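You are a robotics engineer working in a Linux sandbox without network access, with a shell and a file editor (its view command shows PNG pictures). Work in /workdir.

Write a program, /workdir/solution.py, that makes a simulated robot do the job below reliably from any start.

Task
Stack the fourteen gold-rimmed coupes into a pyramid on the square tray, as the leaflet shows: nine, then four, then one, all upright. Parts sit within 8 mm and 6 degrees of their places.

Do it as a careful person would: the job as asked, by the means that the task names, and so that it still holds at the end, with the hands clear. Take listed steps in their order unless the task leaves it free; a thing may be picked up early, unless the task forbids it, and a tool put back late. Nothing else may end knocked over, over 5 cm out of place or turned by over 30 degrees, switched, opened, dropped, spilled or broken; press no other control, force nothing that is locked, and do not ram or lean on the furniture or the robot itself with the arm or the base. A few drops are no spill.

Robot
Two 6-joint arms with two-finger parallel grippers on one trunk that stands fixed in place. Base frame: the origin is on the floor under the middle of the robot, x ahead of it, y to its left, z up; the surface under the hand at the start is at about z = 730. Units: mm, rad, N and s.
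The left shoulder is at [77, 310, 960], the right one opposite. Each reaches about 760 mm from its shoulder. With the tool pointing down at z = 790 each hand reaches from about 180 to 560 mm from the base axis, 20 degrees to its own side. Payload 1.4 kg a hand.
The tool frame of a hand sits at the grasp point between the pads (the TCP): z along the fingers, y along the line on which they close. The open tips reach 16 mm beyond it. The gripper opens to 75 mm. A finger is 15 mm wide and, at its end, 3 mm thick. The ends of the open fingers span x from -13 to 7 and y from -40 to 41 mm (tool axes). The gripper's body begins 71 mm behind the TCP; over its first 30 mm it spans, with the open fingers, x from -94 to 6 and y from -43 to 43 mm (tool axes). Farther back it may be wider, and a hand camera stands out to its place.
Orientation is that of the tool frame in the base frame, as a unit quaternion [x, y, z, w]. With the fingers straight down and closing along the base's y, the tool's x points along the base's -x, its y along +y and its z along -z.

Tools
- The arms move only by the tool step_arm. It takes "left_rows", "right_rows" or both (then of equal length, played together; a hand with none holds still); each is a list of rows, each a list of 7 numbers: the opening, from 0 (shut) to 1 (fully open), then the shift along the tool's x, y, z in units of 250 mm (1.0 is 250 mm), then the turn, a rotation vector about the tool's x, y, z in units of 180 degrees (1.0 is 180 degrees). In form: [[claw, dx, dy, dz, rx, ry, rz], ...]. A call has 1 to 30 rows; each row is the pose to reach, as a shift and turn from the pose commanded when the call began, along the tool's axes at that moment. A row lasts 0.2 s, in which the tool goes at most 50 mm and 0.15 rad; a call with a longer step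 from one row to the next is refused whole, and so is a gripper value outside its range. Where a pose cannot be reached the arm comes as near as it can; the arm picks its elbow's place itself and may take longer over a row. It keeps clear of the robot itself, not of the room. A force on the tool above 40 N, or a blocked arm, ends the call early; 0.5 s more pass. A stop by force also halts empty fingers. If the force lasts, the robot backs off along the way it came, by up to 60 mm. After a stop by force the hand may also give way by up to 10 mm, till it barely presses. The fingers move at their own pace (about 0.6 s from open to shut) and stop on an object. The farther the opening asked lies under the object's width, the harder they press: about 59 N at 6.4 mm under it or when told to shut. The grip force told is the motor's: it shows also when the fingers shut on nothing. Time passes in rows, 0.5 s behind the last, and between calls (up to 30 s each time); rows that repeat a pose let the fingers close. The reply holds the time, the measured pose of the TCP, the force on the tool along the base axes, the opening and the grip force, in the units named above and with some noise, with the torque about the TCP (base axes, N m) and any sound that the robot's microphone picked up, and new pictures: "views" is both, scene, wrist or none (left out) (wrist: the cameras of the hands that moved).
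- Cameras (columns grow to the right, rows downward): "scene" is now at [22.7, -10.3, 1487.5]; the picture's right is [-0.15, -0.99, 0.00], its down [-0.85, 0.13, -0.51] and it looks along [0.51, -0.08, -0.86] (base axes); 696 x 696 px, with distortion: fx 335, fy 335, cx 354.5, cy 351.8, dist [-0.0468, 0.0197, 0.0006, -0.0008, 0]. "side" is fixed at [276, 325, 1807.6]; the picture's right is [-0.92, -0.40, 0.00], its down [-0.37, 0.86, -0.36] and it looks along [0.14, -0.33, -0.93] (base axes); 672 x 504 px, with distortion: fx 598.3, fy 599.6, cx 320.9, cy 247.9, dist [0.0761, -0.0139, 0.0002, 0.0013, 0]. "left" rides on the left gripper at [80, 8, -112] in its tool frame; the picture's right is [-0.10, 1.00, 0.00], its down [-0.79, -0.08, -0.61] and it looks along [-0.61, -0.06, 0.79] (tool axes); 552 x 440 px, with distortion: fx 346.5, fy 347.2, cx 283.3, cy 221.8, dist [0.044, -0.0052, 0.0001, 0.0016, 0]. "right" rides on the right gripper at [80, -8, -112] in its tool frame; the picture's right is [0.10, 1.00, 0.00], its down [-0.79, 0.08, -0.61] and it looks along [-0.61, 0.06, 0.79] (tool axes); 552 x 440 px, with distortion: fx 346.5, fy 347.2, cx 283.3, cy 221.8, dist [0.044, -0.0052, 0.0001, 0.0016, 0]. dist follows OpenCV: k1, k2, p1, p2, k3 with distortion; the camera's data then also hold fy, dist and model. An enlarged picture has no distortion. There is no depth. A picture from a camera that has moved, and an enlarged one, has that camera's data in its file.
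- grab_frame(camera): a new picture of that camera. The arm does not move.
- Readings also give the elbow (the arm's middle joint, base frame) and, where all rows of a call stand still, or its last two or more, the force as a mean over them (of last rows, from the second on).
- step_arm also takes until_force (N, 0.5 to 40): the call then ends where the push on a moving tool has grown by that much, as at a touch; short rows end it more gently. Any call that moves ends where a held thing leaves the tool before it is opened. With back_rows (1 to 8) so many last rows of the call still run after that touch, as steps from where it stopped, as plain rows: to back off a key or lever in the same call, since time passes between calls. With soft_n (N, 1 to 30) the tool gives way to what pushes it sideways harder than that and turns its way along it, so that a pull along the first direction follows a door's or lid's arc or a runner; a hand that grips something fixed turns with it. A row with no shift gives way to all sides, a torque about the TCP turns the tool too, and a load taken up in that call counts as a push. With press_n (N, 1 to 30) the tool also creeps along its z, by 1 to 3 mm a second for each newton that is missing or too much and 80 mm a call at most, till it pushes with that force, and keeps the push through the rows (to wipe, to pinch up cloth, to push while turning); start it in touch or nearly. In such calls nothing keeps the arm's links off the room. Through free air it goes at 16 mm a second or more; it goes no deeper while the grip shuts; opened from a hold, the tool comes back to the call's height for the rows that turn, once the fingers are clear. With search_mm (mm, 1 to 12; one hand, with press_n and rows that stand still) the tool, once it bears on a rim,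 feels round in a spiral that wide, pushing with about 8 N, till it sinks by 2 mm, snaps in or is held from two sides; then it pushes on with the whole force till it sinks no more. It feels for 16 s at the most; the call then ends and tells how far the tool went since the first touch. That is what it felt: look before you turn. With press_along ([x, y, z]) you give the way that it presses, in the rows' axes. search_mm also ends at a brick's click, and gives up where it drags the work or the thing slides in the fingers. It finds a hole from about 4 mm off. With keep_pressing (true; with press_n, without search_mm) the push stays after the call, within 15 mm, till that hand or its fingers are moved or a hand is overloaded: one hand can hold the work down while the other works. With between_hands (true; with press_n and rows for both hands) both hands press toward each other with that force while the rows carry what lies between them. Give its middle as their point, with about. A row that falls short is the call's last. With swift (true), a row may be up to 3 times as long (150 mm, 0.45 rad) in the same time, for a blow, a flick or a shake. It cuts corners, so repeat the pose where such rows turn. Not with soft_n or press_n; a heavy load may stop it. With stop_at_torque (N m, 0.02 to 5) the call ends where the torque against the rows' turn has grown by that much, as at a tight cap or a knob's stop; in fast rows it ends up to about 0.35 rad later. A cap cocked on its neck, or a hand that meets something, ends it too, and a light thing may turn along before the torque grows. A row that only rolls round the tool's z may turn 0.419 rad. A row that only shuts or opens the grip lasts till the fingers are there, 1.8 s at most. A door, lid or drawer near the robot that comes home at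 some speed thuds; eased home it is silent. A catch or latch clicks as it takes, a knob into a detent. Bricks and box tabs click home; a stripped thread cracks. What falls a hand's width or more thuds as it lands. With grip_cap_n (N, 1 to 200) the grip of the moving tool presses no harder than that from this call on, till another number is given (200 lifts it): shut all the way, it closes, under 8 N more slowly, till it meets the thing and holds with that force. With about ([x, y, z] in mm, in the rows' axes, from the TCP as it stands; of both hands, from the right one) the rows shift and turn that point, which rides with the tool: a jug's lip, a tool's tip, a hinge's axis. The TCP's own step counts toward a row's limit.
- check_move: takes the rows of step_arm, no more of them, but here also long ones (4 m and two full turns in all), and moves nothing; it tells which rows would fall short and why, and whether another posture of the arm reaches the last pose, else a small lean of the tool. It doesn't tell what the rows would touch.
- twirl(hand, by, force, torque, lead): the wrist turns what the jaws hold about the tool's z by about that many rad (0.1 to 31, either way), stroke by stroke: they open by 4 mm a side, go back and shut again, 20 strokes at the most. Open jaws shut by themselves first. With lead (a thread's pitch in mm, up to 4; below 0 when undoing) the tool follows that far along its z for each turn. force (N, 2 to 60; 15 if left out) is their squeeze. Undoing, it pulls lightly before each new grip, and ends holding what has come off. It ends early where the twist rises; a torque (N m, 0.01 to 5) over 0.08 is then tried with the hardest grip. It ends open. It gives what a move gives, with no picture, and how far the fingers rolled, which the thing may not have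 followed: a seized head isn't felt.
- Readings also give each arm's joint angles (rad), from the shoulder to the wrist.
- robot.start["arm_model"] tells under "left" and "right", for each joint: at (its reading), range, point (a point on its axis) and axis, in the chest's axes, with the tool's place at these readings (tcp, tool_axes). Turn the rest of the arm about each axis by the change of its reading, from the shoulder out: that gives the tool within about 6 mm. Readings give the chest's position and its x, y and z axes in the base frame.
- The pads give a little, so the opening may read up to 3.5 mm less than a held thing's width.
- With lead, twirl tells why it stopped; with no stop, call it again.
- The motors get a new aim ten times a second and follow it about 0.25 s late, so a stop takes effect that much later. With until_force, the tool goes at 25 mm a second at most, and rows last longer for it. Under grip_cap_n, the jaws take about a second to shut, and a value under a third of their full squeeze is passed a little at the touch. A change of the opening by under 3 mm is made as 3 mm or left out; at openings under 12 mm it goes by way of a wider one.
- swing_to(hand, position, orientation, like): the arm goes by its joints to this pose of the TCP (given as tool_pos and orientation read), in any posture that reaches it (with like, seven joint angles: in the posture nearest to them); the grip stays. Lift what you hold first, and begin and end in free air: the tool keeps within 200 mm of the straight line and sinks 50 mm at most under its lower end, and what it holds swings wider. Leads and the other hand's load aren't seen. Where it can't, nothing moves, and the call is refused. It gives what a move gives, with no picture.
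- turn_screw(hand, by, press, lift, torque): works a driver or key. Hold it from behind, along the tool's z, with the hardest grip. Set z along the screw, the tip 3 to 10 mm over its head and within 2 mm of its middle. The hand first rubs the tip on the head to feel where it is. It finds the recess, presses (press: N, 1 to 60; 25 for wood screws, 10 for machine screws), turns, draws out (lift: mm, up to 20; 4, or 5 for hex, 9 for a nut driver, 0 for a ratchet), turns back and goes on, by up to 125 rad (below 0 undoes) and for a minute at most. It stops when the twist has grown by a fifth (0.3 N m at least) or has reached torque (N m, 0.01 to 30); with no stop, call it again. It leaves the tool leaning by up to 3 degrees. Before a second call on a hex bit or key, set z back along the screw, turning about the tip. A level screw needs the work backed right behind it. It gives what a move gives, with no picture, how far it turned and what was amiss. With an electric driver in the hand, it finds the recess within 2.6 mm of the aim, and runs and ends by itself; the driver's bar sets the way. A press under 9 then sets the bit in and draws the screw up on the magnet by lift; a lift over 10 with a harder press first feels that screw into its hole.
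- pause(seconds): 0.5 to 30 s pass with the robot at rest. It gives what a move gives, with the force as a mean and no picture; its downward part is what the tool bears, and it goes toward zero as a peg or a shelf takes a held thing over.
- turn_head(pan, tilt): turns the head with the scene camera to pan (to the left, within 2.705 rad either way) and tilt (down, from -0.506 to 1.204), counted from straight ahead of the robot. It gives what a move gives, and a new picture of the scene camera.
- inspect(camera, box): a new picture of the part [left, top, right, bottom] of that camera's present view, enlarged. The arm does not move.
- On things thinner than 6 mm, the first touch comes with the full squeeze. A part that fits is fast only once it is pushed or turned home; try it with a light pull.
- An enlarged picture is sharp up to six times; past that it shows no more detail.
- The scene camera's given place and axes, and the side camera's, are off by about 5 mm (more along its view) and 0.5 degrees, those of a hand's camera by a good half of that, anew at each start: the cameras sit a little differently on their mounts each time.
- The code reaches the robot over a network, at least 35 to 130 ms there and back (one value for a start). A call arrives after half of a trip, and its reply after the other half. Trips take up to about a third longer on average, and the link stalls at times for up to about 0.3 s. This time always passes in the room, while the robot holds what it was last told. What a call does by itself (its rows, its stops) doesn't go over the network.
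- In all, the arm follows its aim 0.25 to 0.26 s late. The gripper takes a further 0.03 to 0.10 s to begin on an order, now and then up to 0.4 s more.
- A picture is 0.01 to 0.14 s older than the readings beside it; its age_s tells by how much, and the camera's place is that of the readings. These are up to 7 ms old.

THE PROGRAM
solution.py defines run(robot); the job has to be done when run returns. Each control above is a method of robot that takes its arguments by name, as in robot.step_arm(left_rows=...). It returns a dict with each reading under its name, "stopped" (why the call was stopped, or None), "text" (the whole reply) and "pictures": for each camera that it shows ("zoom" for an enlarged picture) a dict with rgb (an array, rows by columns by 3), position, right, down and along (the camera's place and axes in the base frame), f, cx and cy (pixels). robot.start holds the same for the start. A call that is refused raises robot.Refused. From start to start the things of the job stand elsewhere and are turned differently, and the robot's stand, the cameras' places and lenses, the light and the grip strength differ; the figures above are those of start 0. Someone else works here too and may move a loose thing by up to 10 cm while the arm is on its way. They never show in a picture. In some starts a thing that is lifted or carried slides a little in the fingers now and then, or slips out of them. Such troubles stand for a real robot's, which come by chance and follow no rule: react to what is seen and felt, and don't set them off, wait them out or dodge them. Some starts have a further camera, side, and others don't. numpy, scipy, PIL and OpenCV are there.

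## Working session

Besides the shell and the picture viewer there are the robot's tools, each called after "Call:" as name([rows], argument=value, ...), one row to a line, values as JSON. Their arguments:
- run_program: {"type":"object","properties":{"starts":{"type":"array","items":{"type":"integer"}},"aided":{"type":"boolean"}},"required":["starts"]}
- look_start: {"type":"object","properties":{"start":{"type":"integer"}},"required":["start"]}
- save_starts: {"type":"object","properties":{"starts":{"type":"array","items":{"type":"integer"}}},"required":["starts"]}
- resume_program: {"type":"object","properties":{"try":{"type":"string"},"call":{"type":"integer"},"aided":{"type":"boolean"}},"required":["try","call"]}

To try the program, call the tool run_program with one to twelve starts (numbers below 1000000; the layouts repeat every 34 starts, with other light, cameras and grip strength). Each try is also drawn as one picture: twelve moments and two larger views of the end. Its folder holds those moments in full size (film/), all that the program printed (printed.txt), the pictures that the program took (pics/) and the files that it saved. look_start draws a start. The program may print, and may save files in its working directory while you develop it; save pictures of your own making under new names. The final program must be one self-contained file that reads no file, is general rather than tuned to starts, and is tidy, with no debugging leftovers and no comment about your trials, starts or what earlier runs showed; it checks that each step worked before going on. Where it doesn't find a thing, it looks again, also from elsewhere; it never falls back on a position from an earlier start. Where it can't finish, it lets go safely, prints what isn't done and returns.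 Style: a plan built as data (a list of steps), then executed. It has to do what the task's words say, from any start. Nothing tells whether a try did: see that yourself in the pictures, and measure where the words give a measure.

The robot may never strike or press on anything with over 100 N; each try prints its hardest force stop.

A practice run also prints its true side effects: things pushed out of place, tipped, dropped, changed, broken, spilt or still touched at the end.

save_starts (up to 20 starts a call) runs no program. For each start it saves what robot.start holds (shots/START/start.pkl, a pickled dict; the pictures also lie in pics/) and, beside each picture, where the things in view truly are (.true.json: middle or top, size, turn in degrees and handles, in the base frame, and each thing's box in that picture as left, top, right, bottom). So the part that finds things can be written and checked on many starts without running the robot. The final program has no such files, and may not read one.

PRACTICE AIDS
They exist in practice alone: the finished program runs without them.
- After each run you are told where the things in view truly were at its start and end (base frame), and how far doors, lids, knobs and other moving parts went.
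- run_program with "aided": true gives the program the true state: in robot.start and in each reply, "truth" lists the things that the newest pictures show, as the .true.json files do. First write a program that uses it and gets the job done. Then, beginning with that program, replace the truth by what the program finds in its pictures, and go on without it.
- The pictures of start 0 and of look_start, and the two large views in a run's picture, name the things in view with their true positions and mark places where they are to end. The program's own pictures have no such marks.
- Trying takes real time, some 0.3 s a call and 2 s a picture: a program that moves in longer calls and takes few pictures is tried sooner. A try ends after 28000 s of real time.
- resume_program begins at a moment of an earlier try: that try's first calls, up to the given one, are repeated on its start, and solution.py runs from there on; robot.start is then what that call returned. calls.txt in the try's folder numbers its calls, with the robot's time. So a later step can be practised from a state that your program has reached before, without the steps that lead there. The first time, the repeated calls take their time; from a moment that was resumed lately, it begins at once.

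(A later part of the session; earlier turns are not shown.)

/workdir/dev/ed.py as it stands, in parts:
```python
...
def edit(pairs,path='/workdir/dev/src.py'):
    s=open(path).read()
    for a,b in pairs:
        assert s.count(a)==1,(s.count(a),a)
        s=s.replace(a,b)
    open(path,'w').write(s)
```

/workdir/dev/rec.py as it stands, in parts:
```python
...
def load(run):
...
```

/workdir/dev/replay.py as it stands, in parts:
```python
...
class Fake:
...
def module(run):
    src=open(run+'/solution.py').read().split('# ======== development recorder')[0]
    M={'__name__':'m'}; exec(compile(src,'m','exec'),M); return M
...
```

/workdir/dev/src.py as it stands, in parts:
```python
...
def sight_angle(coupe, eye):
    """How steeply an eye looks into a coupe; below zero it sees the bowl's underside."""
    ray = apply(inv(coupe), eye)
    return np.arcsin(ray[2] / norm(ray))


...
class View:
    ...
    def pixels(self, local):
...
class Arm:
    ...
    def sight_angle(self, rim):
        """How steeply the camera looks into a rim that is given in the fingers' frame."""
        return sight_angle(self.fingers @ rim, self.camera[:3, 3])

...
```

View /tmp/m66.png

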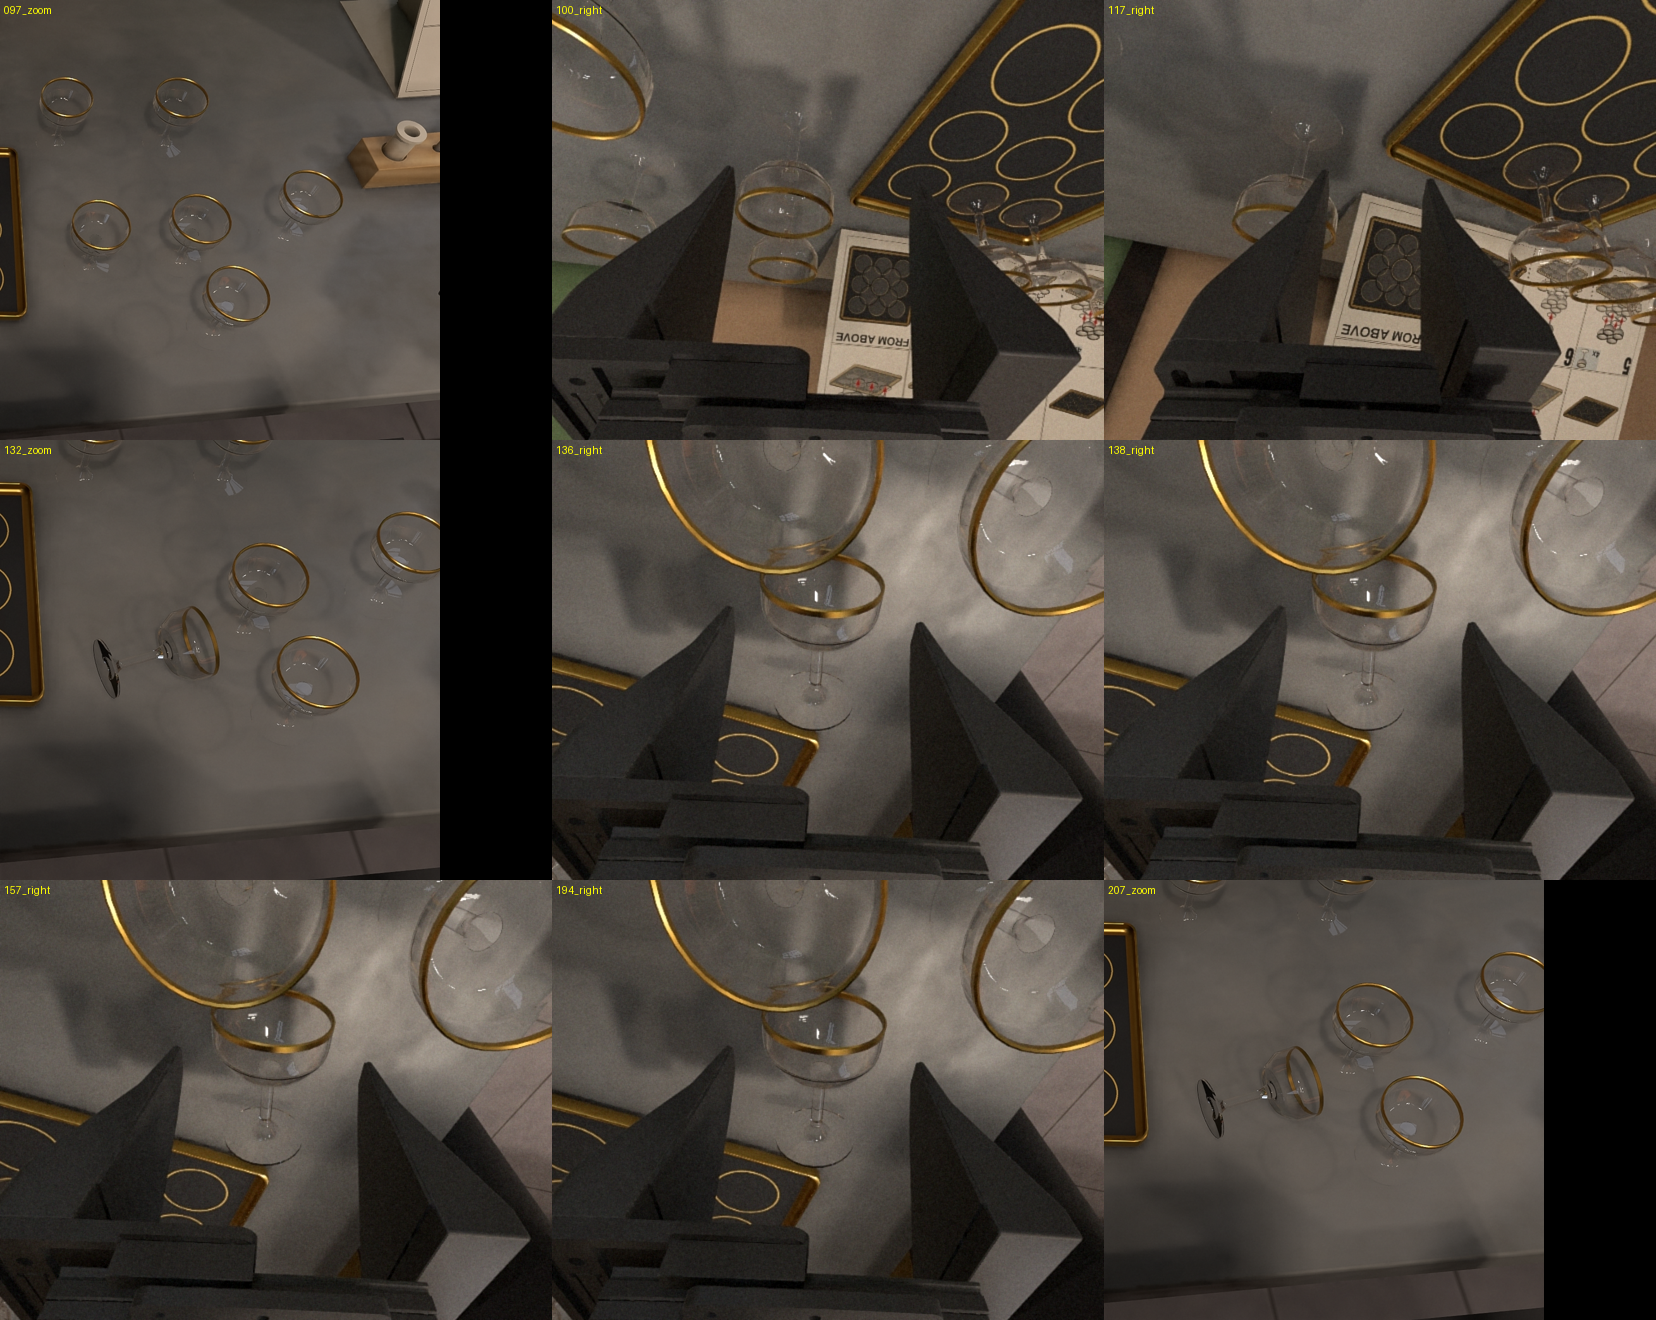

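```bash
cd /workdir && cp solution.py dev/final_v6.py && sh dev/build.sh && cat dev/build.sh && grep -n "note(" dev/src.py | cut -c1-170; ls dev
```

```text
cd /workdir; cat dev/src.py dev/wrap.py > solution.py; python3 -c "import ast;ast.parse(open('solution.py').read())"
79:def note(*a, **k):
414:        note('tray', fit.share, fit.x)
445:            note('view_tray', round(fit.share, 2), fit.x[:2])
519:        note('fallen?', coupe[:3, 3], np.degrees(bearing(coupe[:, 2])), [(round(float(t[0]), 2), round(t[1], 2)) for t in trials])
594:        note('survey', 'loose', len(self.loose), 'fallen', len(self.fallen), 'placed', [(*(c.rim - self.spot(p, RING_PITCH))[:2].round(1).tolist(), round(float(np.deg
858:        note('   locate', len(fits), fit.hits, round(fit.share, 2), fit.x[:3], np.degrees(fit.x[3:]), view=view, local=model(fit.x))
860:            note('NOLOCATE', fit.hits, fit.share)
881:        note('fingers', self.side, shift, score.max())
930:        note('   held', round(share, 2), offset(rim, self.held)[:3], np.degrees(offset(rim, self.held)[3:]), round(self.sight_angle(rim), 2), share=share, rim=rim)
931:        if norm(offset(rim, self.held)[:3]) > 5 or norm(offset(rim, self.held)[3:]) > 0.1: note('SLID', share, self.held[:3, 3], rim[:3, 3], np.degrees(offset(rim, se
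934:            note('NORIM', share)
1192:                note('RIGHTING', transfer.arm.side, inv(transfer.hold)[:3, 2], coupe[:3, 3], np.degrees(bearing(coupe[:, 2])), transfer.end[:3, 3], np.degrees(bearin
1199:                    note('TURNING', transfer.arm.side, inv(transfer.hold)[:3, 2], coupe[:3, 3], np.degrees(bearing(coupe[:, 2])), transfer.end[:3, 3], np.degrees(bea
1217:                note('CHOSE' if transfer.place == place else 'RELAY', place.name, transfer.arm.side, transfer.start[:3, 3], np.degrees([np.pi - tilt_of(transfer.hold
1246:            note('   rim', round(share, 2), offset(seen, expected)[:3], np.degrees(offset(seen, expected)[3:]))
1267:                note('  pick', rise, coupe[:3, :3].T @ miss[:3], np.degrees(miss[3:]), offset(coupe, transfer.start)[:3])
1276:        note('  width', arm.width)
1294:        note('  carry', offset(arm.hand() @ arm.held, coupe)[:3], np.degrees(tilt_of(arm.hand() @ arm.held)), 'held', arm.held[:3, 3], arm.width)
1320:                note('BORNE', end[2, 3])
1322:            note('  lower', rise, end[:3, :3].T @ miss[:3], np.degrees(end[:3, :3].T @ miss[3:]), 'held', arm.held[:3, 3], 'lag', offset(arm.reading, arm.command)[:3
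1387:            note('TROUBLE deliver', trouble, arm.width)
1484:            note('TROUBLE', step.name, trouble)
__pycache__
a.png
a.txt
a0.txt
a1.txt
all.pkl
b.png
b.txt
build.sh
build_inject.sh
chk.py
ed.py
elb.py
f1.py
final.py
final_v6.py
geo0.py
h1.py
h2.py
h2_0.npy
h2_1.npy
h3.py
h4.py
h4_0.pkl
h4_1.pkl
h5.py
h6.py
hits.py
inject.py
kin0.py
lay.py
m0.png
m1.png
m2.png
mont.py
moved.py
o.png
o0.png
o1.png
plan_sim.py
plot.py
rec.py
regress.py
rel.py
rel2.py
replay.py
right_sim.py
score.py
show.py
sm.sh
src.py
src_v1.py
src_v2.py
src_v3.py
src_v5.py
src_v6.py
summ.py
t.py
t1.py
t10.py
t11.py
t12.py
t13.py
t2.py
t3.py
t4.py
t5.py
t6.py
t7.py
t8.py
t9.py
tabs.py
tile.py
truth.py
unused.py
vis.py
wrap.py
xlib.py
zooms.py
```

Call:
run_program(starts=[66])

```text
start 66: the program ran to its end; ended at 640 s after 355 calls; force stops 0; side effects: none; picture: runs/027_start66/film.png
truly, at the start (base frame, mm): square drip tray middle [485.0, -55.0, 737.0], turned -97.0 degrees; gold-rimmed coupe middle [316.0, 132.0, 774.0], turned -70.0 degrees; gold-rimmed coupe middle [430.0, 128.0, 774.0], turned -90.0 degrees; gold-rimmed coupe middle [595.0, 135.0, 774.0], turned -93.0 degrees; gold-rimmed coupe middle [349.0, 233.0, 774.0], turned -105.0 degrees; gold-rimmed coupe middle [457.0, 235.0, 774.0], turned -90.0 degrees; gold-rimmed coupe middle [558.0, 232.0, 774.0], turned -83.0 degrees; gold-rimmed coupe middle [430.0, 331.0, 774.0], turned -80.0 degrees; gold-rimmed coupe middle [321.0, -260.0, 774.0], turned -83.0 degrees; gold-rimmed coupe middle [421.0, -240.0, 774.0], turned -91.0 degrees; gold-rimmed coupe middle [602.0, -239.0, 774.0], turned -102.0 degrees; gold-rimmed coupe middle [328.0, -359.0, 774.0], turned -100.0 degrees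; gold-rimmed coupe middle [419.0, -349.0, 774.0], turned -102.0 degrees; gold-rimmed coupe middle [589.0, -377.0, 774.0], turned -112.0 degrees; gold-rimmed coupe middle [439.0, -480.0, 774.0], turned -99.0 degrees; riser tube middle [520.0, -690.0, 825.0], turned -90.0 degrees
truly, at the end (base frame, mm): square drip tray middle [485.0, -55.0, 737.0], turned -97.0 degrees; gold-rimmed coupe middle [484.0, -55.0, 779.0], turned -74.0 degrees; gold-rimmed coupe middle [560.0, 6.0, 779.0], turned -126.0 degrees; gold-rimmed coupe middle [424.0, 21.0, 779.0], turned -125.0 degrees; gold-rimmed coupe middle [418.0, -45.0, 779.0], turned -127.0 degrees; gold-rimmed coupe middle [494.0, 12.0, 779.0], turned -141.0 degrees; gold-rimmed coupe middle [522.0, -24.0, 867.0], turned -110.0 degrees; gold-rimmed coupe middle [456.0, -16.0, 867.0], turned -104.0 degrees; gold-rimmed coupe middle [552.0, -63.0, 779.0], turned -66.0 degrees; gold-rimmed coupe middle [543.0, -130.0, 779.0], turned -42.0 degrees; gold-rimmed coupe middle [514.0, -93.0, 867.0], turned -54.0 degrees; gold-rimmed coupe middle [478.0, -123.0, 779.0], turned -50.0 degrees; gold-rimmed coupe middle [409.0, -114.0, 779.0], turned -57.0 degrees; gold-rimmed coupe middle [448.0, -84.0, 867.0], turned -66.0 degrees; gold-rimmed coupe middle [484.0, -55.0, 955.0], turned -44.0 degrees; red seal middle [395.0, -730.0, 752.0], turned -90.0 degrees
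set a coupe: second layer, front left: the coupe is not where it was
The pyramid stands.
real 642 cpu 34
```

Call:
resume_program(try="026_start66", call=98)

```text
start 66: the program crashed; ended at 170 s after 0 calls; force stops 0; side effects: none; picture: runs/028_start66/film.png
truly, at the start (base frame, mm): square drip tray middle [485.0, -55.0, 737.0], turned -97.0 degrees; gold-rimmed coupe middle [316.0, 132.0, 774.0], turned -70.0 degrees; gold-rimmed coupe middle [430.0, 128.0, 774.0], turned -90.0 degrees; gold-rimmed coupe middle [595.0, 135.0, 774.0], turned -93.0 degrees; gold-rimmed coupe middle [349.0, 233.0, 774.0], turned -105.0 degrees; gold-rimmed coupe middle [457.0, 235.0, 774.0], turned -90.0 degrees; gold-rimmed coupe middle [558.0, 232.0, 774.0], turned -83.0 degrees; gold-rimmed coupe middle [430.0, 331.0, 774.0], turned -80.0 degrees; gold-rimmed coupe middle [321.0, -260.0, 774.0], turned -83.0 degrees; gold-rimmed coupe middle [421.0, -240.0, 774.0], turned -91.0 degrees; gold-rimmed coupe middle [602.0, -239.0, 774.0], turned -102.0 degrees; gold-rimmed coupe middle [328.0, -359.0, 774.0], turned -100.0 degrees; gold-rimmed coupe middle [419.0, -349.0, 774.0], turned -102.0 degrees; gold-rimmed coupe middle [589.0, -377.0, 774.0], turned -112.0 degrees; gold-rimmed coupe middle [439.0, -480.0, 774.0], turned -99.0 degrees; riser tube middle [520.0, -690.0, 825.0], turned -90.0 degrees
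truly, at the end (base frame, mm): square drip tray middle [485.0, -55.0, 737.0], turned -97.0 degrees; gold-rimmed coupe middle [316.0, 132.0, 774.0], turned -70.0 degrees; gold-rimmed coupe middle [560.0, 7.0, 779.0], turned -123.0 degrees; gold-rimmed coupe middle [595.0, 135.0, 774.0], turned -93.0 degrees; gold-rimmed coupe middle [349.0, 233.0, 774.0], turned -105.0 degrees; gold-rimmed coupe middle [457.0, 235.0, 774.0], turned -90.0 degrees; gold-rimmed coupe middle [558.0, 232.0, 774.0], turned -83.0 degrees; gold-rimmed coupe middle [430.0, 331.0, 774.0], turned -80.0 degrees; gold-rimmed coupe middle [553.0, -61.0, 779.0], turned -66.0 degrees; gold-rimmed coupe middle [383.0, -255.0, 759.0], turned -168.0 degrees; gold-rimmed coupe middle [602.0, -239.0, 774.0], turned -102.0 degrees; gold-rimmed coupe middle [328.0, -359.0, 774.0], turned -100.0 degrees; gold-rimmed coupe middle [419.0, -349.0, 774.0], turned -102.0 degrees; gold-rimmed coupe middle [589.0, -377.0, 774.0], turned -112.0 degrees; gold-rimmed coupe middle [439.0, -480.0, 774.0], turned -99.0 degrees; red seal middle [395.0, -730.0, 752.0], turned -90.0 degrees
real 0 cpu 0
Traceback (most recent call last):
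  File "solution.py", line 1516, in run
    _run(rec)
    ~~~~^^^^^
  File "solution.py", line 1474, in run
    job, tries = Job(robot), Counter()
                 ~~~^^^^^^^
  File "solution.py", line 1156, in __init__
    self.arms = {side: Arm(robot, side) for side in ("left", "right")}
                       ~~~^^^^^^^^^^^^^
  File "solution.py", line 679, in __init__
    self.camera = inv(self.reading) @ View(start["pictures"][side]).pose
                                           ~~~~~~~~~~~~~~~~~^^^^^^
KeyError: 'left'
```

```bash
cd /workdir && cat dev/wrap.py; cat dev/replay.py; cat dev/show.py; cat dev/ed.py; cat dev/regress.py; cat dev/inject.py; cat dev/build_inject.sh; cat dev/sm.sh
```

```text
# ======== development recorder
import pickle as _pk, time as _tm, traceback as _tb
np.set_printoptions(precision=2, suppress=True, linewidth=250)
_LOG = None; _N = [0, 0.0]
def note(*a, **k):
    print(f'[{_N[0]} {_N[1]:.0f}s]', *[round(float(x), 2) if isinstance(x, (float, np.floating)) else x for x in a], file=_LOG, flush=True)
class _Rec:
    def __init__(s, robot):
        s._r = robot; s.start = robot.start; s.Refused = robot.Refused; s.calls = [('start', {}, s._strip(robot.start))]
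    def _strip(s, r):
        r = dict(r); r['pictures'] = {c: {k: v for k, v in p.items() if k != 'rgb'} for c, p in (r.get('pictures') or {}).items()}
        return r
    def __getattr__(s, name):
        def f(**k):
            try: r = getattr(s._r, name)(**k)
            except s.Refused as e:
                note('REFUSED', name, e); s.calls.append((name, k, str(e))); raise
            s.calls.append((name, k, s._strip(r))); _N[0] += 1; _N[1] = r.get('clock', _N[1])
            odd = [l for l in r['text'].split('\n') if not l.startswith(('clock', 'left_', 'right_', 'chest', 'head', 'left joints', 'right joints')) and 'times; it has' not in l and l.strip()]
            if odd: note('TEXT', name, odd)
            return r
        return f
_run = run
def run(robot):
    global _LOG
    _LOG = open('log.txt', 'w'); rec = _Rec(robot); t = _tm.time()
    try:
        _run(rec)
    finally:
        _pk.dump(rec.calls, open('calls.pkl', 'wb')); print('real', round(_tm.time() - t), 'cpu', round(_tm.process_time()))
"""replay a recorded run through its own solution.py; dump the inputs of every sight_rim call"""
import sys,pickle,os,io,contextlib; sys.path.insert(0,'/workdir/dev')
from rec import *
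class Done(BaseException): pass
class Fake:
    Refused=type('Refused',(Exception,),{})
    def __init__(s,calls): s.c=calls; s.k=0; s.start=full(calls[0])
    def __getattr__(s,name):
        def f(**k):
            s.k+=1
            if s.k>=len(s.c) or s.c[s.k][0]!=name: raise Done((s.k,name))
            return full(s.c[s.k])
        return f
def module(run):
    src=open(run+'/solution.py').read().split('# ======== development recorder')[0]
    M={'__name__':'m'}; exec(compile(src,'m','exec'),M); return M
if __name__=='__main__':
  for run in sys.argv[1:]:
    M=module(run); R=Fake(load(run)); out=[]; jobs=[]; ghosts=[]
    oi=M['Job'].__init__
    def init(s,r): oi(s,r); jobs.append(s)
    M['Job'].__init__=init
    ow=M['Job'].watch_held
    def wh(s,arm):
        before=arm.held; r=ow(s,arm)
        out.append(dict(run=run,k=R.k,pic={a:b for a,b in arm.picture.items() if a!='rgb'},camera=arm.camera,fingers=arm.fingers,before=before,after=arm.held,hand=arm.hand(),rims=s.table.rims(),width=arm.width))
        return r
    M['Job'].watch_held=wh
    oa=M['Table'].add
    def add(s,c,layer):
        n=len(s.loose); oa(s,c,layer)
        if len(s.loose)>n: ghosts.append((R.k,tuple(s.loose[-1]),M['apply'](np.linalg.inv(s.tray),s.loose[-1].rim)))
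    M['Table'].add=add
    try:
        with contextlib.redirect_stdout(io.StringIO()): M['run'](R)
    except Done as e: print('diverged',e)
    pickle.dump((out,ghosts),open(run+'/held.pkl','wb')); print(run,R.k,len(R.c)-1,len(out),flush=True)
import sys,subprocess; sys.path.insert(0,'dev'); from rec import *
# show.py scale cols run:call ...
fs=[];cache={}
for a in sys.argv[3:]:
    run,n=a.split(':'); calls=cache.setdefault(run,load('runs/'+run))
    fs+=[p['file'] for p in calls[int(n)][2]['pictures'].values()]
subprocess.run(['python3','dev/tile.py','dev/o.png',sys.argv[2],sys.argv[1]]+fs)
import sys
def edit(pairs,path='/workdir/dev/src.py'):
    s=open(path).read()
    for a,b in pairs:
        assert s.count(a)==1,(s.count(a),a)
        s=s.replace(a,b)
    open(path,'w').write(s)
import sys; sys.path.insert(0,'dev'); from replay import *; import src
class F(Fake):
    worst=0
    def __getattr__(s,name):
        g=Fake.__getattr__(s,name)
        def f(**k):
            key=[x for x in k if x.endswith('_rows')]
            if key and 0.5<k[key[0]][0][0]<1 and s.c[s.k+1][1][key[0]][0][0]==1: return full(s.c[s.k])
            r=g(**k)
            if key:
                a,b=np.array(k[key[0]]),np.array(s.c[s.k][1][key[0]])
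                d=np.abs(a-b).max() if a.shape==b.shape else 9
                if d>F.worst+1e-4: print(s.k,name,d); F.worst=d
            elif k!=s.c[s.k][1]: print(s.k,name,k,s.c[s.k][1])
            return r
        return f
R=F(load(sys.argv[1]))
try: src.run(R)
except Done as e: print('diverged',e)
print(R.k,len(R.c)-1)


# ======== development: tip coupes over to practise the recovery
_deliver = Job.deliver; _count = [0]
def _tipping(self, transfer):
    arm, table = transfer.arm, self.table
    rng = np.random.default_rng(int(abs(transfer.start[0, 3]) * 1000))
    if transfer.place in PLACES:
        _count[0] += 1
        if _count[0] in (7, 12):
            rims = table.others(transfer.start[:3, 3]); foot = apply(transfer.start, -RIM_HEIGHT * UP)
            for phi in rng.uniform(-np.pi, np.pi, 30):
                tip = pose(foot + 22 * UP, turn(np.cross(UP, toward(phi)) * 0.75)) @ pose(-foot) @ transfer.start
                hand = tip @ inv(transfer.hold); flat = apply(lying(foot + 115 * toward(phi) + 31 * UP, phi), GLASS_POINTS)
                if (arm.reaches(hand) and arm.reaches(raised(hand, 55)) and clearance(hand, rims) > 8 and apply(hand, HAND_POINTS)[:, 2].min() > foot[2] + 25
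                        and distances(flat, rims).min() > 5 and min(table.beyond_tray(p) for p in flat) > 5 and -150 < flat[:, 0].min() - table.tray[0, 3] and flat[:, 0].max() < 640):
                    arm.travel([raised(transfer.start, 22) @ inv(transfer.hold), hand], 14)
                    note('INJECT', foot, np.degrees(phi)); arm.grip(1.0); arm.play([arm.command] * 8)
                    raise Trouble('tipped on purpose')
    _deliver(self, transfer)
Job.deliver = _tipping
cd /workdir; cat dev/src.py dev/inject.py dev/wrap.py > solution.py; python3 -c "import solution"
for d in "$@"; do echo "== $d  pick $(grep -c ' pick ' $d/log.txt) lower $(grep -c ' lower ' $d/log.txt) wide $(grep -c 'locate [2-9]' $d/log.txt) rimwide $(grep -c ' rim 16' $d/log.txt) checks $(grep -c 'check_move' $d/calls.txt) $(grep fingers $d/log.txt | grep -v TROUBLE | sed 's/.*fingers//' | tr '\n' ' ')"; grep "SLID\|NOLOCATE\|NORIM\|TROUBLE\|REFUSED\|TEXT step" $d/log.txt | cut -c1-220 | head -${N:-8}; done
```

```bash
cd /workdir && python3 - <<'EOF'
import sys; sys.path.insert(0,'dev')
from ed import edit
edit([("""        s._r = robot; s.start = robot.start; s.Refused""","""        for side in ('left', 'right'):
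            if side not in robot.start['pictures']: robot.start['pictures'][side] = robot.grab_frame(camera=side)['pictures'][side]
        s._r = robot; s.start = robot.start; s.Refused""")],'/workdir/dev/wrap.py')
EOF
sh dev/build.sh
```

```text
(no output)
```

Call:
resume_program(try="026_start66", call=98)

```text
start 66: the program ran to its end; ended at 1111 s after 614 calls; force stops 0; side effects: none; picture: runs/029_start66/film.png
truly, at the start (base frame, mm): square drip tray middle [485.0, -55.0, 737.0], turned -97.0 degrees; gold-rimmed coupe middle [316.0, 132.0, 774.0], turned -70.0 degrees; gold-rimmed coupe middle [430.0, 128.0, 774.0], turned -90.0 degrees; gold-rimmed coupe middle [595.0, 135.0, 774.0], turned -93.0 degrees; gold-rimmed coupe middle [349.0, 233.0, 774.0], turned -105.0 degrees; gold-rimmed coupe middle [457.0, 235.0, 774.0], turned -90.0 degrees; gold-rimmed coupe middle [558.0, 232.0, 774.0], turned -83.0 degrees; gold-rimmed coupe middle [430.0, 331.0, 774.0], turned -80.0 degrees; gold-rimmed coupe middle [321.0, -260.0, 774.0], turned -83.0 degrees; gold-rimmed coupe middle [421.0, -240.0, 774.0], turned -91.0 degrees; gold-rimmed coupe middle [602.0, -239.0, 774.0], turned -102.0 degrees; gold-rimmed coupe middle [328.0, -359.0, 774.0], turned -100.0 degrees; gold-rimmed coupe middle [419.0, -349.0, 774.0], turned -102.0 degrees; gold-rimmed coupe middle [589.0, -377.0, 774.0], turned -112.0 degrees; gold-rimmed coupe middle [439.0, -480.0, 774.0], turned -99.0 degrees; riser tube middle [520.0, -690.0, 825.0], turned -90.0 degrees
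truly, at the end (base frame, mm): square drip tray middle [485.0, -54.0, 737.0], turned -97.0 degrees; gold-rimmed coupe middle [484.0, -55.0, 779.0], turned -70.0 degrees; gold-rimmed coupe middle [560.0, 7.0, 779.0], turned -123.0 degrees; gold-rimmed coupe middle [424.0, 23.0, 779.0], turned -121.0 degrees; gold-rimmed coupe middle [417.0, -47.0, 779.0], turned -130.0 degrees; gold-rimmed coupe middle [491.0, 15.0, 779.0], turned -141.0 degrees; gold-rimmed coupe middle [521.0, -25.0, 867.0], turned -110.0 degrees; gold-rimmed coupe middle [455.0, -17.0, 867.0], turned -109.0 degrees; gold-rimmed coupe middle [553.0, -61.0, 779.0], turned -66.0 degrees; gold-rimmed coupe middle [485.0, -54.0, 955.0], turned -106.0 degrees; gold-rimmed coupe middle [543.0, -130.0, 779.0], turned -53.0 degrees; gold-rimmed coupe middle [515.0, -92.0, 867.0], turned -30.0 degrees; gold-rimmed coupe middle [474.0, -121.0, 779.0], turned -26.0 degrees; gold-rimmed coupe middle [410.0, -114.0, 779.0], turned -67.0 degrees; gold-rimmed coupe middle [447.0, -84.0, 867.0], turned -36.0 degrees; red seal middle [395.0, -730.0, 752.0], turned -90.0 degrees
set a coupe: back row, right: the coupe is not where it was
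set a coupe: back row, right: the coupe is not where it was
set a coupe: back row, right: the coupe is not where it was
set a coupe: back row, right: the coupe is not where it was
set a coupe: middle row, middle: the coupe is not where it was
set a coupe: middle row, middle: the coupe is not where it was
set a coupe: middle row, middle: the coupe is not where it was
set a coupe: second layer, front left: the coupe slid in the fingers
set a coupe: top: the coupe slid in the fingers
The pyramid stands.
real 1073 cpu 153
```

```bash
cd /workdir && grep -n "RIGHTING\|TURNING\|CHOSE\|RELAY\|TROUBLE\|SLID\|NOLOC\|NORIM\|BORNE" runs/029_start66/log.txt | cut -c1-200; awk '/RIGHTING/{c++} c==1' runs/029_start66/log.txt | head -12 | cut -c1-200
```

```text
27:[48 223s] CHOSE back row, right right [ 607.   -243.51  817.39] [25.    5.9  54.78] 40.74 15.49 [[607.0, -244.0, 845.0], [551.0, -249.0, 845.0], [546.0, -138.0, 845.0]] 0.85
30:[50 223s] TURNING right [-1.    0.   -0.07] [ 395.41 -299.42  762.03] -79.51 [ 381.58 -228.22  761.89] -167.41
38:[64 246s] TROUBLE set a coupe: back row, right the coupe is not where it was
40:[65 246s] CHOSE back row, right right [ 607.   -243.51  817.39] [25.    5.9  54.78] 40.74 15.51 [[607.0, -244.0, 845.0], [551.0, -249.0, 845.0], [546.0, -138.0, 845.0]] 0.85
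43:[67 246s] TURNING right [-1.    0.   -0.07] [ 395.43 -299.42  762.02] -79.5 [ 381.57 -228.21  761.89] -167.41
51:[81 269s] TROUBLE set a coupe: back row, right the coupe is not where it was
53:[82 269s] CHOSE back row, right right [ 607.   -243.51  817.39] [25.    5.9  54.78] 40.73 15.49 [[607.0, -244.0, 845.0], [551.0, -249.0, 845.0], [546.0, -138.0, 845.0]] 0.85
56:[84 269s] TURNING right [-1.    0.   -0.07] [ 395.43 -299.43  762.01] -79.52 [ 381.58 -228.22  761.89] -167.41
64:[98 292s] TROUBLE set a coupe: back row, right the coupe is not where it was
66:[99 292s] CHOSE back row, right right [ 606.99 -243.51  817.39] [25.    5.9  54.78] 40.74 15.5 [[607.0, -244.0, 845.0], [551.0, -249.0, 845.0], [546.0, -138.0, 845.0]] 0.85
69:[101 292s] TURNING right [-1.    0.   -0.07] [ 395.39 -299.42  762.03] -79.52 [ 381.57 -228.21  761.89] -167.41
77:[115 315s] TROUBLE set a coupe: back row, right the coupe is not where it was
79:[116 315s] CHOSE back row, right right [ 607.   -243.51  817.39] [25.    5.9  54.78] 40.74 15.49 [[607.0, -244.0, 845.0], [551.0, -249.0, 845.0], [546.0, -138.0, 845.0]] 0.85
95:[123 337s] NOLOCATE 11 1.0
122:[145 360s] CHOSE middle row, middle left [323.66 129.25 817.39] [ 25.   -32.88 -33.69] 17.44 15.2 [[324.0, 129.0, 845.0], [353.0, 96.0, 845.0], [486.0, -55.0, 845.0]] 0.85
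130:[159 380s] TROUBLE set a coupe: middle row, middle the coupe is not where it was
132:[160 380s] CHOSE middle row, middle left [323.66 129.25 817.39] [ 25.   -32.88 -33.69] 17.44 15.2 [[324.0, 129.0, 845.0], [353.0, 96.0, 845.0], [486.0, -55.0, 845.0]] 0.85
140:[174 400s] TROUBLE set a coupe: middle row, middle the coupe is not where it was
142:[175 400s] CHOSE middle row, middle left [323.67 129.25 817.39] [ 25.   -32.88 -33.69] 17.43 15.21 [[324.0, 129.0, 845.0], [353.0, 96.0, 845.0], [486.0, -55.0, 845.0]] 0.85
150:[189 420s] TROUBLE set a coupe: middle row, middle the coupe is not where it was
152:[190 420s] CHOSE middle row, middle left [323.66 129.24 817.39] [ 25.   -32.88 -33.69] 17.44 15.21 [[324.0, 129.0, 845.0], [353.0, 96.0, 845.0], [486.0, -55.0, 845.0]] 0.85
187:[217 464s] CHOSE middle row, left left [465.48 231.87 817.39] [ 30.    -0.52 -51.5 ] 12.82 4.23 [[465.0, 232.0, 845.0], [483.0, 103.0, 845.0], [496.0, 14.0, 845.0]] 0.85
232:[247 509s] CHOSE middle row, right right [ 422.59 -351.69  817.39] [ 30.   -38.09  37.46] 12.69 3.49 [[423.0, -352.0, 845.0], [464.0, -335.0, 845.0], [472.0, -213.0, 845.0], [478.0, -129.0, 845.0]
274:[276 552s] CHOSE front row, middle left [358.22 230.53 817.39] [ 25.   -13.08 -34.82] 36.81 14.43 [[358.0, 231.0, 845.0], [383.0, 117.0, 845.0], [419.0, -46.0, 845.0]] 0.85
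316:[305 596s] CHOSE front row, left left [602.65 130.69 817.39] [ 30.   -20.31 -49.18] 14.29 2.54 [[603.0, 131.0, 845.0], [567.0, 148.0, 845.0], [496.0, 99.0, 845.0], [429.0, 52.0, 845.0], [429.0, 22
367:[337 646s] CHOSE front row, right right [ 592.83 -380.87  817.39] [30.   -8.61 36.23] 44.83 3.27 [[593.0, -381.0, 845.0], [551.0, -375.0, 845.0], [456.0, -210.0, 845.0], [442.0, -186.0, 845.0], [4
382:[344 668s] NOLOCATE 0 0.0
424:[371 698s] CHOSE second layer, back left left [566.62 228.01 817.39] [ 35.    -8.07 -35.03] 20.41 56.94 [[567.0, 228.0, 845.0], [565.0, 94.0, 845.0], [565.0, 94.0, 952.0], [529.0, -29.0, 952.0]] 0
437:[377 717s] NOLOCATE 0 0.0
470:[401 745s] CHOSE second layer, back right right [ 331.78 -361.09  817.39] [ 25.   -12.64  56.91] 18.99 14.56 [[332.0, -361.0, 845.0], [442.0, -403.0, 845.0], [526.0, -224.0, 845.0], [526.0, -224.0
483:[407 764s] NOLOCATE 2 0.5
510:[429 790s] CHOSE second layer, front left left [439.85 327.02 817.39] [ 25.     4.08 -32.55] 206.88 15.19 [[440.0, 327.0, 845.0], [456.0, 107.0, 845.0], [456.0, 107.0, 952.0], [462.0, -21.0, 952.0
528:[437 810s] SLID 1.0 [-10.35  -0.42  -8.84] [-1.21  0.11 11.3 ] [ 1.64 -1.31 -0.82]
530:[437 810s] NOLOCATE 0 0.0
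532:[437 810s] TROUBLE deliver the coupe slid in the fingers 59.5
535:[438 812s] NOLOCATE 0 0.0
539:[439 814s] NOLOCATE 0 0.0
543:[440 816s] NOLOCATE 0 0.0
547:[441 818s] NOLOCATE 0 0.0
551:[442 819s] NOLOCATE 0 0.0
556:[455 827s] TROUBLE set a coupe: second layer, front left the coupe slid in the fingers
558:[456 827s] CHOSE second layer, front left left [441.05 327.05 817.39] [ 25.     4.07 -32.55] 206.78 15.19 [[441.0, 327.0, 845.0], [456.0, 107.0, 845.0], [456.0, 107.0, 952.0], [462.0, -21.0, 952.0
574:[463 846s] NOLOCATE 0 0.0
610:[487 876s] CHOSE second layer, front right right [ 441.8  -483.33  817.39] [ 30.   -25.62  37.36] 82.84 3.8 [[442.0, -483.0, 845.0], [475.0, -295.0, 845.0], [466.0, -216.0, 845.0], [466.0, -216.0,
660:[517 925s] RIGHTING right [ 0.89  0.   -0.45] [ 395.4  -299.42  762.03] -79.52 [ 371.44 -308.58  817.39] -76.56
668:[523 945s] NOLOCATE 0 0.0
671:[524 949s] NORIM 0.0
674:[525 951s] SLID 0.51 [-17.86   0.2    0.83] [-23.73   1.37   4.32] [ -1.3  -30.95   1.54]
677:[526 955s] SLID 0.81 [-23.73   1.37   4.32] [-20.91   0.17  -0.74] [ 0.97 -1.93 -0.62]
693:[544 973s] RIGHTING right [ 0.89  0.   -0.45] [ 397.93 -355.02  762.08] -70.14 [ 361.49 -388.96  817.39] -76.41
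704:[552 997s] SLID 0.51 [-15.47   0.07  -4.25] [-19.13  -0.3   -4.94] [ -0.35 -30.84   0.37]
706:[552 997s] TROUBLE deliver the coupe slid in the fingers 60.3
722:[560 1016s] BORNE 762.66
727:[572 1026s] TROUBLE set a coupe: top the coupe slid in the fingers
729:[573 1026s] RIGHTING right [ 0.79  0.   -0.62] [ 386.48 -332.91  762.14] -68.44 [ 371.45 -308.58  817.39] -61.56
740:[581 1048s] SLID 0.6 [-13.69   0.22  -6.57] [-20.84   1.53   0.58] [-0.26 -8.36  0.28]
743:[582 1053s] SLID 0.56 [-14.61   0.22  -7.3 ] [-23.53  -0.79   5.28] [-0.61  1.39  0.83]
746:[583 1055s] SLID 0.54 [-13.98   0.22  -6.79] [-24.64   0.38   6.47] [-0.51  1.4   0.7 ]
751:[585 1059s] SLID 0.58 [-13.25   0.22  -6.22] [-19.88  -1.14   1.17] [-0.46  1.18  0.62]
756:[592 1068s] CHOSE top right [ 370.95 -307.13  817.39] [35.   -1.29 29.28] 92.05 56.94 [[371.0, -307.0, 845.0], [471.0, -217.0, 845.0], [471.0, -217.0, 1040.0], [491.0, -58.0, 1040.0]] 0.85
[517 925s] RIGHTING right [ 0.89  0.   -0.45] [ 395.4  -299.42  762.03] -79.52 [ 371.44 -308.58  817.39] -76.56
[518 936s]   pick 52.0 [ 1.69 -1.13 -3.56] [ 0.46 -0.11 -0.29] [0. 0. 0.]
[519 938s]   pick 32 [ 0.26 -1.51 -1.63] [0.09 0.23 0.44] [0. 0. 0.]
[520 940s]    locate 1 64 0.89 [-0.42  1.38  0.42] [-0.88 -0.16  0.25]
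[520 940s]   pick 0 [ 0.06 -1.38  1.13] [ 0.45  0.23 -0.18] [0. 0. 0.]
[522 942s]   width 59.1
[523 945s]    held 0.79 [-2.    1.64  3.15] [ 0.7   1.13 -1.41] -0.27
[523 945s]    locate 1 0 0.0 [0. 0. 0.] [0. 0. 0.]
[523 945s] NOLOCATE 0 0.0
[523 945s]   carry [ 3.4  -3.45 -7.79] 87.58 held [-17.86   0.2    0.83] 59.1
[524 949s]    held 0.0 [-0.27 -0.26  0.47] [-0.01  0.06  0.03] -0.28
[524 949s] NORIM 0.0
```

```bash
cd /workdir && sed -n '30,38p;122,160p' runs/029_start66/log.txt | cut -c1-170; cat dev/rec.py; cat dev/tile.py
```

```text
[50 223s] TURNING right [-1.    0.   -0.07] [ 395.41 -299.42  762.03] -79.51 [ 381.58 -228.22  761.89] -167.41
[51 236s]    locate 1 177 0.69 [-2.94 -2.04 -0.81] [-0.55  0.51 -0.07]
[51 236s]    rim 0.0 [-0.53  0.08  0.41] [ 0.01 -0.38  0.28]
[52 238s]    locate 1 176 0.68 [ 0.11 -0.02 -0.12] [-0.02  0.01  0.  ]
[52 238s]    rim 0.0 [-0.5   0.06  0.35] [ 0.01 -0.4   0.29]
[55 246s] view_tray 0.95 [-0.01  0.02]
[64 246s] fallen? [ 395.43 -299.42  762.02] -79.5 [(0.47, 0.33), (0.79, 0.83)]
[64 246s] survey loose 11 fallen 1 placed [(2.8, 0.8, 0.6, 0.82), (2.8, 3.3, 0.6, 0.85)]
[64 246s] TROUBLE set a coupe: back row, right the coupe is not where it was
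[145 360s] CHOSE middle row, middle left [323.66 129.25 817.39] [ 25.   -32.88 -33.69] 17.44 15.2 [[324.0, 129.0, 845.0], [353.0, 96.0, 845.0], [486.0, -55.0, 845.0]] 0.8
[146 371s]    locate 1 446 0.88 [ 0.63  0.26 -0.53] [ 0.13 -0.08 -0.01]
[146 371s]    rim 0.0 [ 0.07  0.05 -0.3 ] [ 0.28  0.42 -0.13]
[147 373s]    locate 1 446 0.88 [ 0.06  0.07 -0.02] [ 0.01 -0.01  0.01]
[147 373s]    rim 0.0 [ 0.08  0.05 -0.31] [ 0.28  0.45 -0.13]
[150 380s] view_tray 0.93 [-0.01 -0.01]
[159 380s] fallen? [ 395.44 -299.43  762.01] -79.51 [(0.46, 0.33), (0.79, 0.83)]
[159 380s] survey loose 10 fallen 1 placed [(2.7, 0.8, 0.5, 0.85), (2.8, 3.3, 0.6, 0.83), (-0.0, -2.0, 0.2, 0.88)]
[159 380s] TROUBLE set a coupe: middle row, middle the coupe is not where it was
[160 380s] TEXT check_move ['every row is in reach']
[160 380s] CHOSE middle row, middle left [323.66 129.25 817.39] [ 25.   -32.88 -33.69] 17.44 15.2 [[324.0, 129.0, 845.0], [353.0, 96.0, 845.0], [486.0, -55.0, 845.0]] 0.8
[161 391s]    locate 1 456 0.9 [-0.11 -0.43 -0.08] [ 0.   -0.09 -0.14]
[161 391s]    rim 0.0 [ 0.12  0.06 -0.36] [ 0.21  0.51 -0.09]
[162 393s]    locate 1 454 0.89 [ 0.13  0.04 -0.11] [ 0.01 -0.03 -0.02]
[162 393s]    rim 0.0 [ 0.09  0.05 -0.25] [ 0.2   0.42 -0.09]
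[165 400s] view_tray 0.93 [0.01 0.02]
[174 400s] fallen? [ 395.42 -299.43  762.02] -79.52 [(0.47, 0.33), (0.79, 0.83)]
[174 400s] survey loose 10 fallen 1 placed [(2.8, 0.8, 0.5, 0.83), (2.8, 3.3, 0.6, 0.85), (-0.0, -2.0, 0.2, 0.88)]
[174 400s] TROUBLE set a coupe: middle row, middle the coupe is not where it was
[175 400s] TEXT check_move ['every row is in reach']
[175 400s] CHOSE middle row, middle left [323.67 129.25 817.39] [ 25.   -32.88 -33.69] 17.43 15.21 [[324.0, 129.0, 845.0], [353.0, 96.0, 845.0], [486.0, -55.0, 845.0]] 0.
[176 411s]    locate 1 461 0.9 [-0.15 -0.05 -0.43] [ 0.05  0.04 -0.02]
[176 411s]    rim 0.0 [ 0.07  0.06 -0.18] [ 0.21  0.37 -0.1 ]
[177 413s]    locate 1 463 0.9 [ 0.2   0.01 -0.16] [-0.04 -0.11  0.11]
[177 413s]    rim 0.0 [ 0.09  0.04 -0.21] [ 0.18  0.38 -0.08]
[180 420s] view_tray 0.93 [-0.01 -0.01]
[189 420s] fallen? [ 395.41 -299.42  762.02] -79.52 [(0.48, 0.33), (0.79, 0.83)]
[189 420s] survey loose 10 fallen 1 placed [(2.8, 0.8, 0.5, 0.83), (2.8, 3.3, 0.6, 0.83), (-0.0, -2.0, 0.2, 0.86)]
[189 420s] TROUBLE set a coupe: middle row, middle the coupe is not where it was
[190 420s] TEXT check_move ['every row is in reach']
[190 420s] CHOSE middle row, middle left [323.66 129.24 817.39] [ 25.   -32.88 -33.69] 17.44 15.21 [[324.0, 129.0, 845.0], [353.0, 96.0, 845.0], [486.0, -55.0, 845.0]] 0.
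[191 431s]    locate 1 454 0.89 [-0.15  0.1   0.05] [ 0.1  -0.    0.02]
[191 431s]    rim 0.0 [ 0.09  0.07 -0.3 ] [ 0.24  0.41 -0.11]
[192 433s]    locate 1 456 0.89 [ 0.28 -0.1  -0.07] [-0.01 -0.07  0.01]
[192 433s]    rim 0.92 [ 0.09  0.04 -0.28] [ 0.18  0.42 -0.08]
[192 433s]   pick 52.0 [-0.62 -1.36 -1.3 ] [-0.12  0.15 -0.13] [-0.14  0.14  0.22]
[193 435s]    locate 1 405 0.82 [ 0.64  0.71 -0.14] [ 0.03 -0.    0.14]
[193 435s]    rim 0.92 [ 0.11  0.03 -0.22] [ 0.16  0.42 -0.07]
[193 435s]   pick 32 [-0.27 -1.33 -0.96] [-0.14  0.11 -0.15] [-0.29  0.27  0.37]
import pickle,glob,numpy as np,cv2,os
def load(run):
    calls=pickle.load(open(run+'/calls.pkl','rb'))
    files=sorted(glob.glob(run+'/pics/*.png'),key=lambda f:(int(os.path.basename(f).split('_')[0]),f))
    by={}
    for f in files: by.setdefault(os.path.basename(f)[:-4].split('_')[1],[]).append(f)
    for name,k,r in calls:
        if isinstance(r,dict):
            for c,p in r['pictures'].items():
                p['file']=by[c].pop(0) if by.get(c) else None
    return calls
def pic(call,cam=None):
    P=call[2]['pictures']; p=dict(P[cam] if cam else next(iter(P.values())))
    p['rgb']=cv2.imread(p['file'])[...,::-1].copy(); return p
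def full(call):
    r=dict(call[2]); r['pictures']={c:pic(call,c) for c in r['pictures']}; return r
import sys,cv2,numpy as np
# usage: tile.py out cols scale files...
out=sys.argv[1]; cols=int(sys.argv[2]); sc=float(sys.argv[3]); fs=sys.argv[4:]
ims=[cv2.resize(cv2.imread(f),None,fx=sc,fy=sc,interpolation=cv2.INTER_AREA if sc<1 else cv2.INTER_CUBIC) for f in fs]
H=max(i.shape[0] for i in ims);W=max(i.shape[1] for i in ims)
rows=(len(ims)+cols-1)//cols
M=np.zeros((rows*H,cols*W,3),np.uint8)
for k,(i,f) in enumerate(zip(ims,fs)):
    cv2.putText(i,f.split('/')[-1][:-4],(3,14),0,0.45,(0,255,255),1)
    M[k//cols*H:k//cols*H+i.shape[0],k%cols*W:k%cols*W+i.shape[1]]=i
cv2.imwrite(out,M)
```

```bash
cd /workdir && ls runs/029_start66/pics | grep png | head -8; python3 - <<'EOF'
import sys,json,glob; sys.path.insert(0,'dev')
from rec import *
calls=pickle.load(open('runs/029_start66/calls.pkl','rb'))
for n in (146,192):
    p=calls[n][2]['pictures']['left']
    for f in sorted(glob.glob('runs/029_start66/pics/*_left.json')):
        j=json.load(open(f))
        if np.allclose(j['position'],p['position'],atol=0.01): print(n,f)
EOF
python3 dev/show.py 1.3 2 029_start66:146 029_start66:192
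```

```text
125_left.png
126_right.png
127_scene.png
128_scene.png
129_zoom.png
130_zoom.png
131_zoom.png
132_zoom.png
146 runs/029_start66/pics/285_left.json
146 runs/029_start66/pics/287_left.json
192 runs/029_start66/pics/334_left.json
```

View /workdir/dev/o.png

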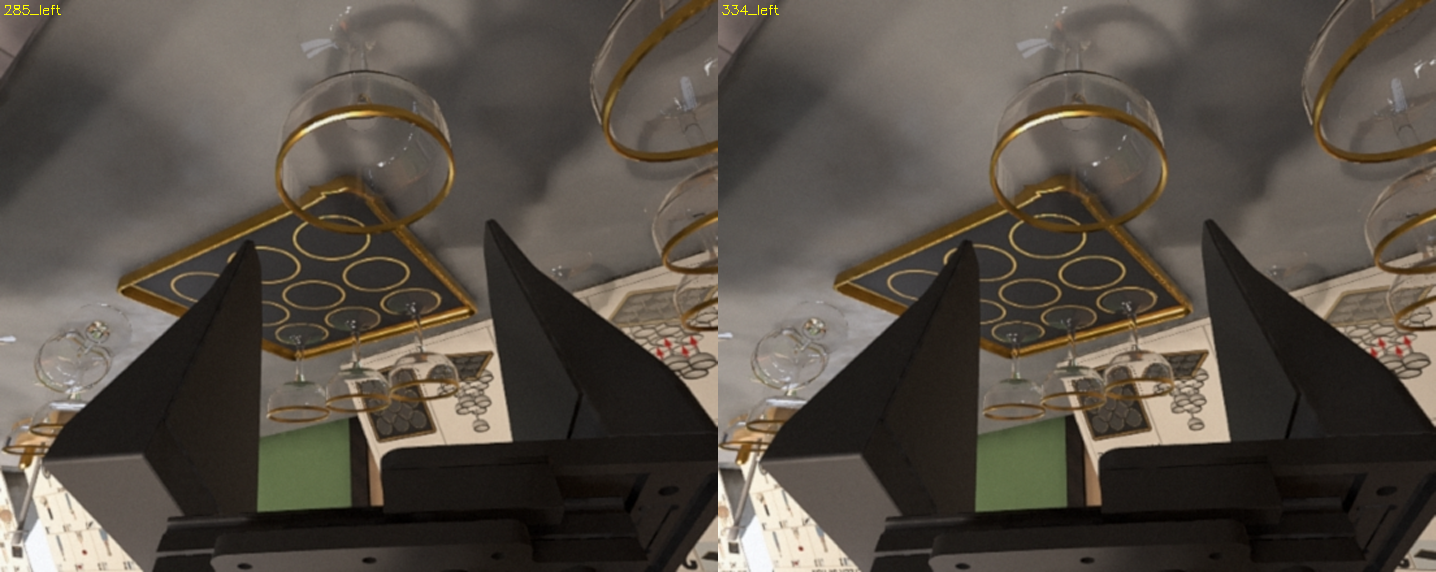

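```bash
cd /workdir && cat > dev/arc.py <<'EOF'
import sys; sys.path.insert(0,'/workdir/dev')
from replay import *
for run in sys.argv[1:]:
    M=module(run); R=Fake(load(run)); out=[]; ctx=['']
    def fit_rim(self,view,guess):
        inv,apply,nudged=M['inv'],M['apply'],M['nudged']
        seat=inv(self.camera)@self.fingers@guess
        fit=view.fit(lambda x: apply(seat@nudged(np.eye(4),x),M['RIM_POINTS']),[4,4,4,0.06,0.06,1e-4],reach=7)
        change=nudged(np.eye(4),fit.x)
        px=view.pixels(apply(seat@change,M['NEAR_ARC']))[None]
        g=M['sample'](view.gold,px)[0]; rgb=M['sample'](view.rgb,px)[0]
        out.append(dict(k=R.k,who=sys._getframe(1).f_code.co_name,g=g,rgb=rgb,share=fit.hits/72,x=fit.x,first=guess is self.held,angle=self.sight_angle(guess@change),rim=guess@change,held=self.held))
        return ((g>0.12).mean()>0.85)*fit.hits/72, guess@change
    M['Arm'].fit_rim=fit_rim
    try:
        with contextlib.redirect_stdout(io.StringIO()): M['run'](R)
    except Done as e: print('diverged',e)
    pickle.dump(out,open(run+'/arc.pkl','wb')); print(run,R.k,len(R.c)-1,len(out),flush=True)
EOF
(OMP_NUM_THREADS=1 python3 dev/arc.py runs/029_start66 runs/027_start66 runs/024_start3[4-9] runs/024_start4[0-1] > dev/a0.txt 2>&1 &) ; OMP_NUM_THREADS=1 timeout 570 python3 dev/arc.py runs/025* > dev/a1.txt 2>&1; cat dev/a0.txt dev/a1.txt
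```

```text
runs/029_start66 612 612 406
runs/027_start66 355 355 232
runs/024_start34 474 474 408
runs/024_start35 331 331 216
runs/024_start36 345 345 250
runs/024_start37 336 336 185
runs/024_start38 337 337 186
runs/024_start39 354 354 449
runs/025_start46 345 345 176
runs/025_start47 337 337 185
runs/025_start48 347 347 231
runs/025_start49 381 381 257
runs/025_start50 329 329 178
runs/025_start51 344 344 182
runs/025_start52 380 380 560
runs/025_start53 373 373 333
runs/025_start54 362 362 271
runs/025_start55 408 408 249
runs/025_start56 342 342 221
runs/025_start57 364 364 189
```

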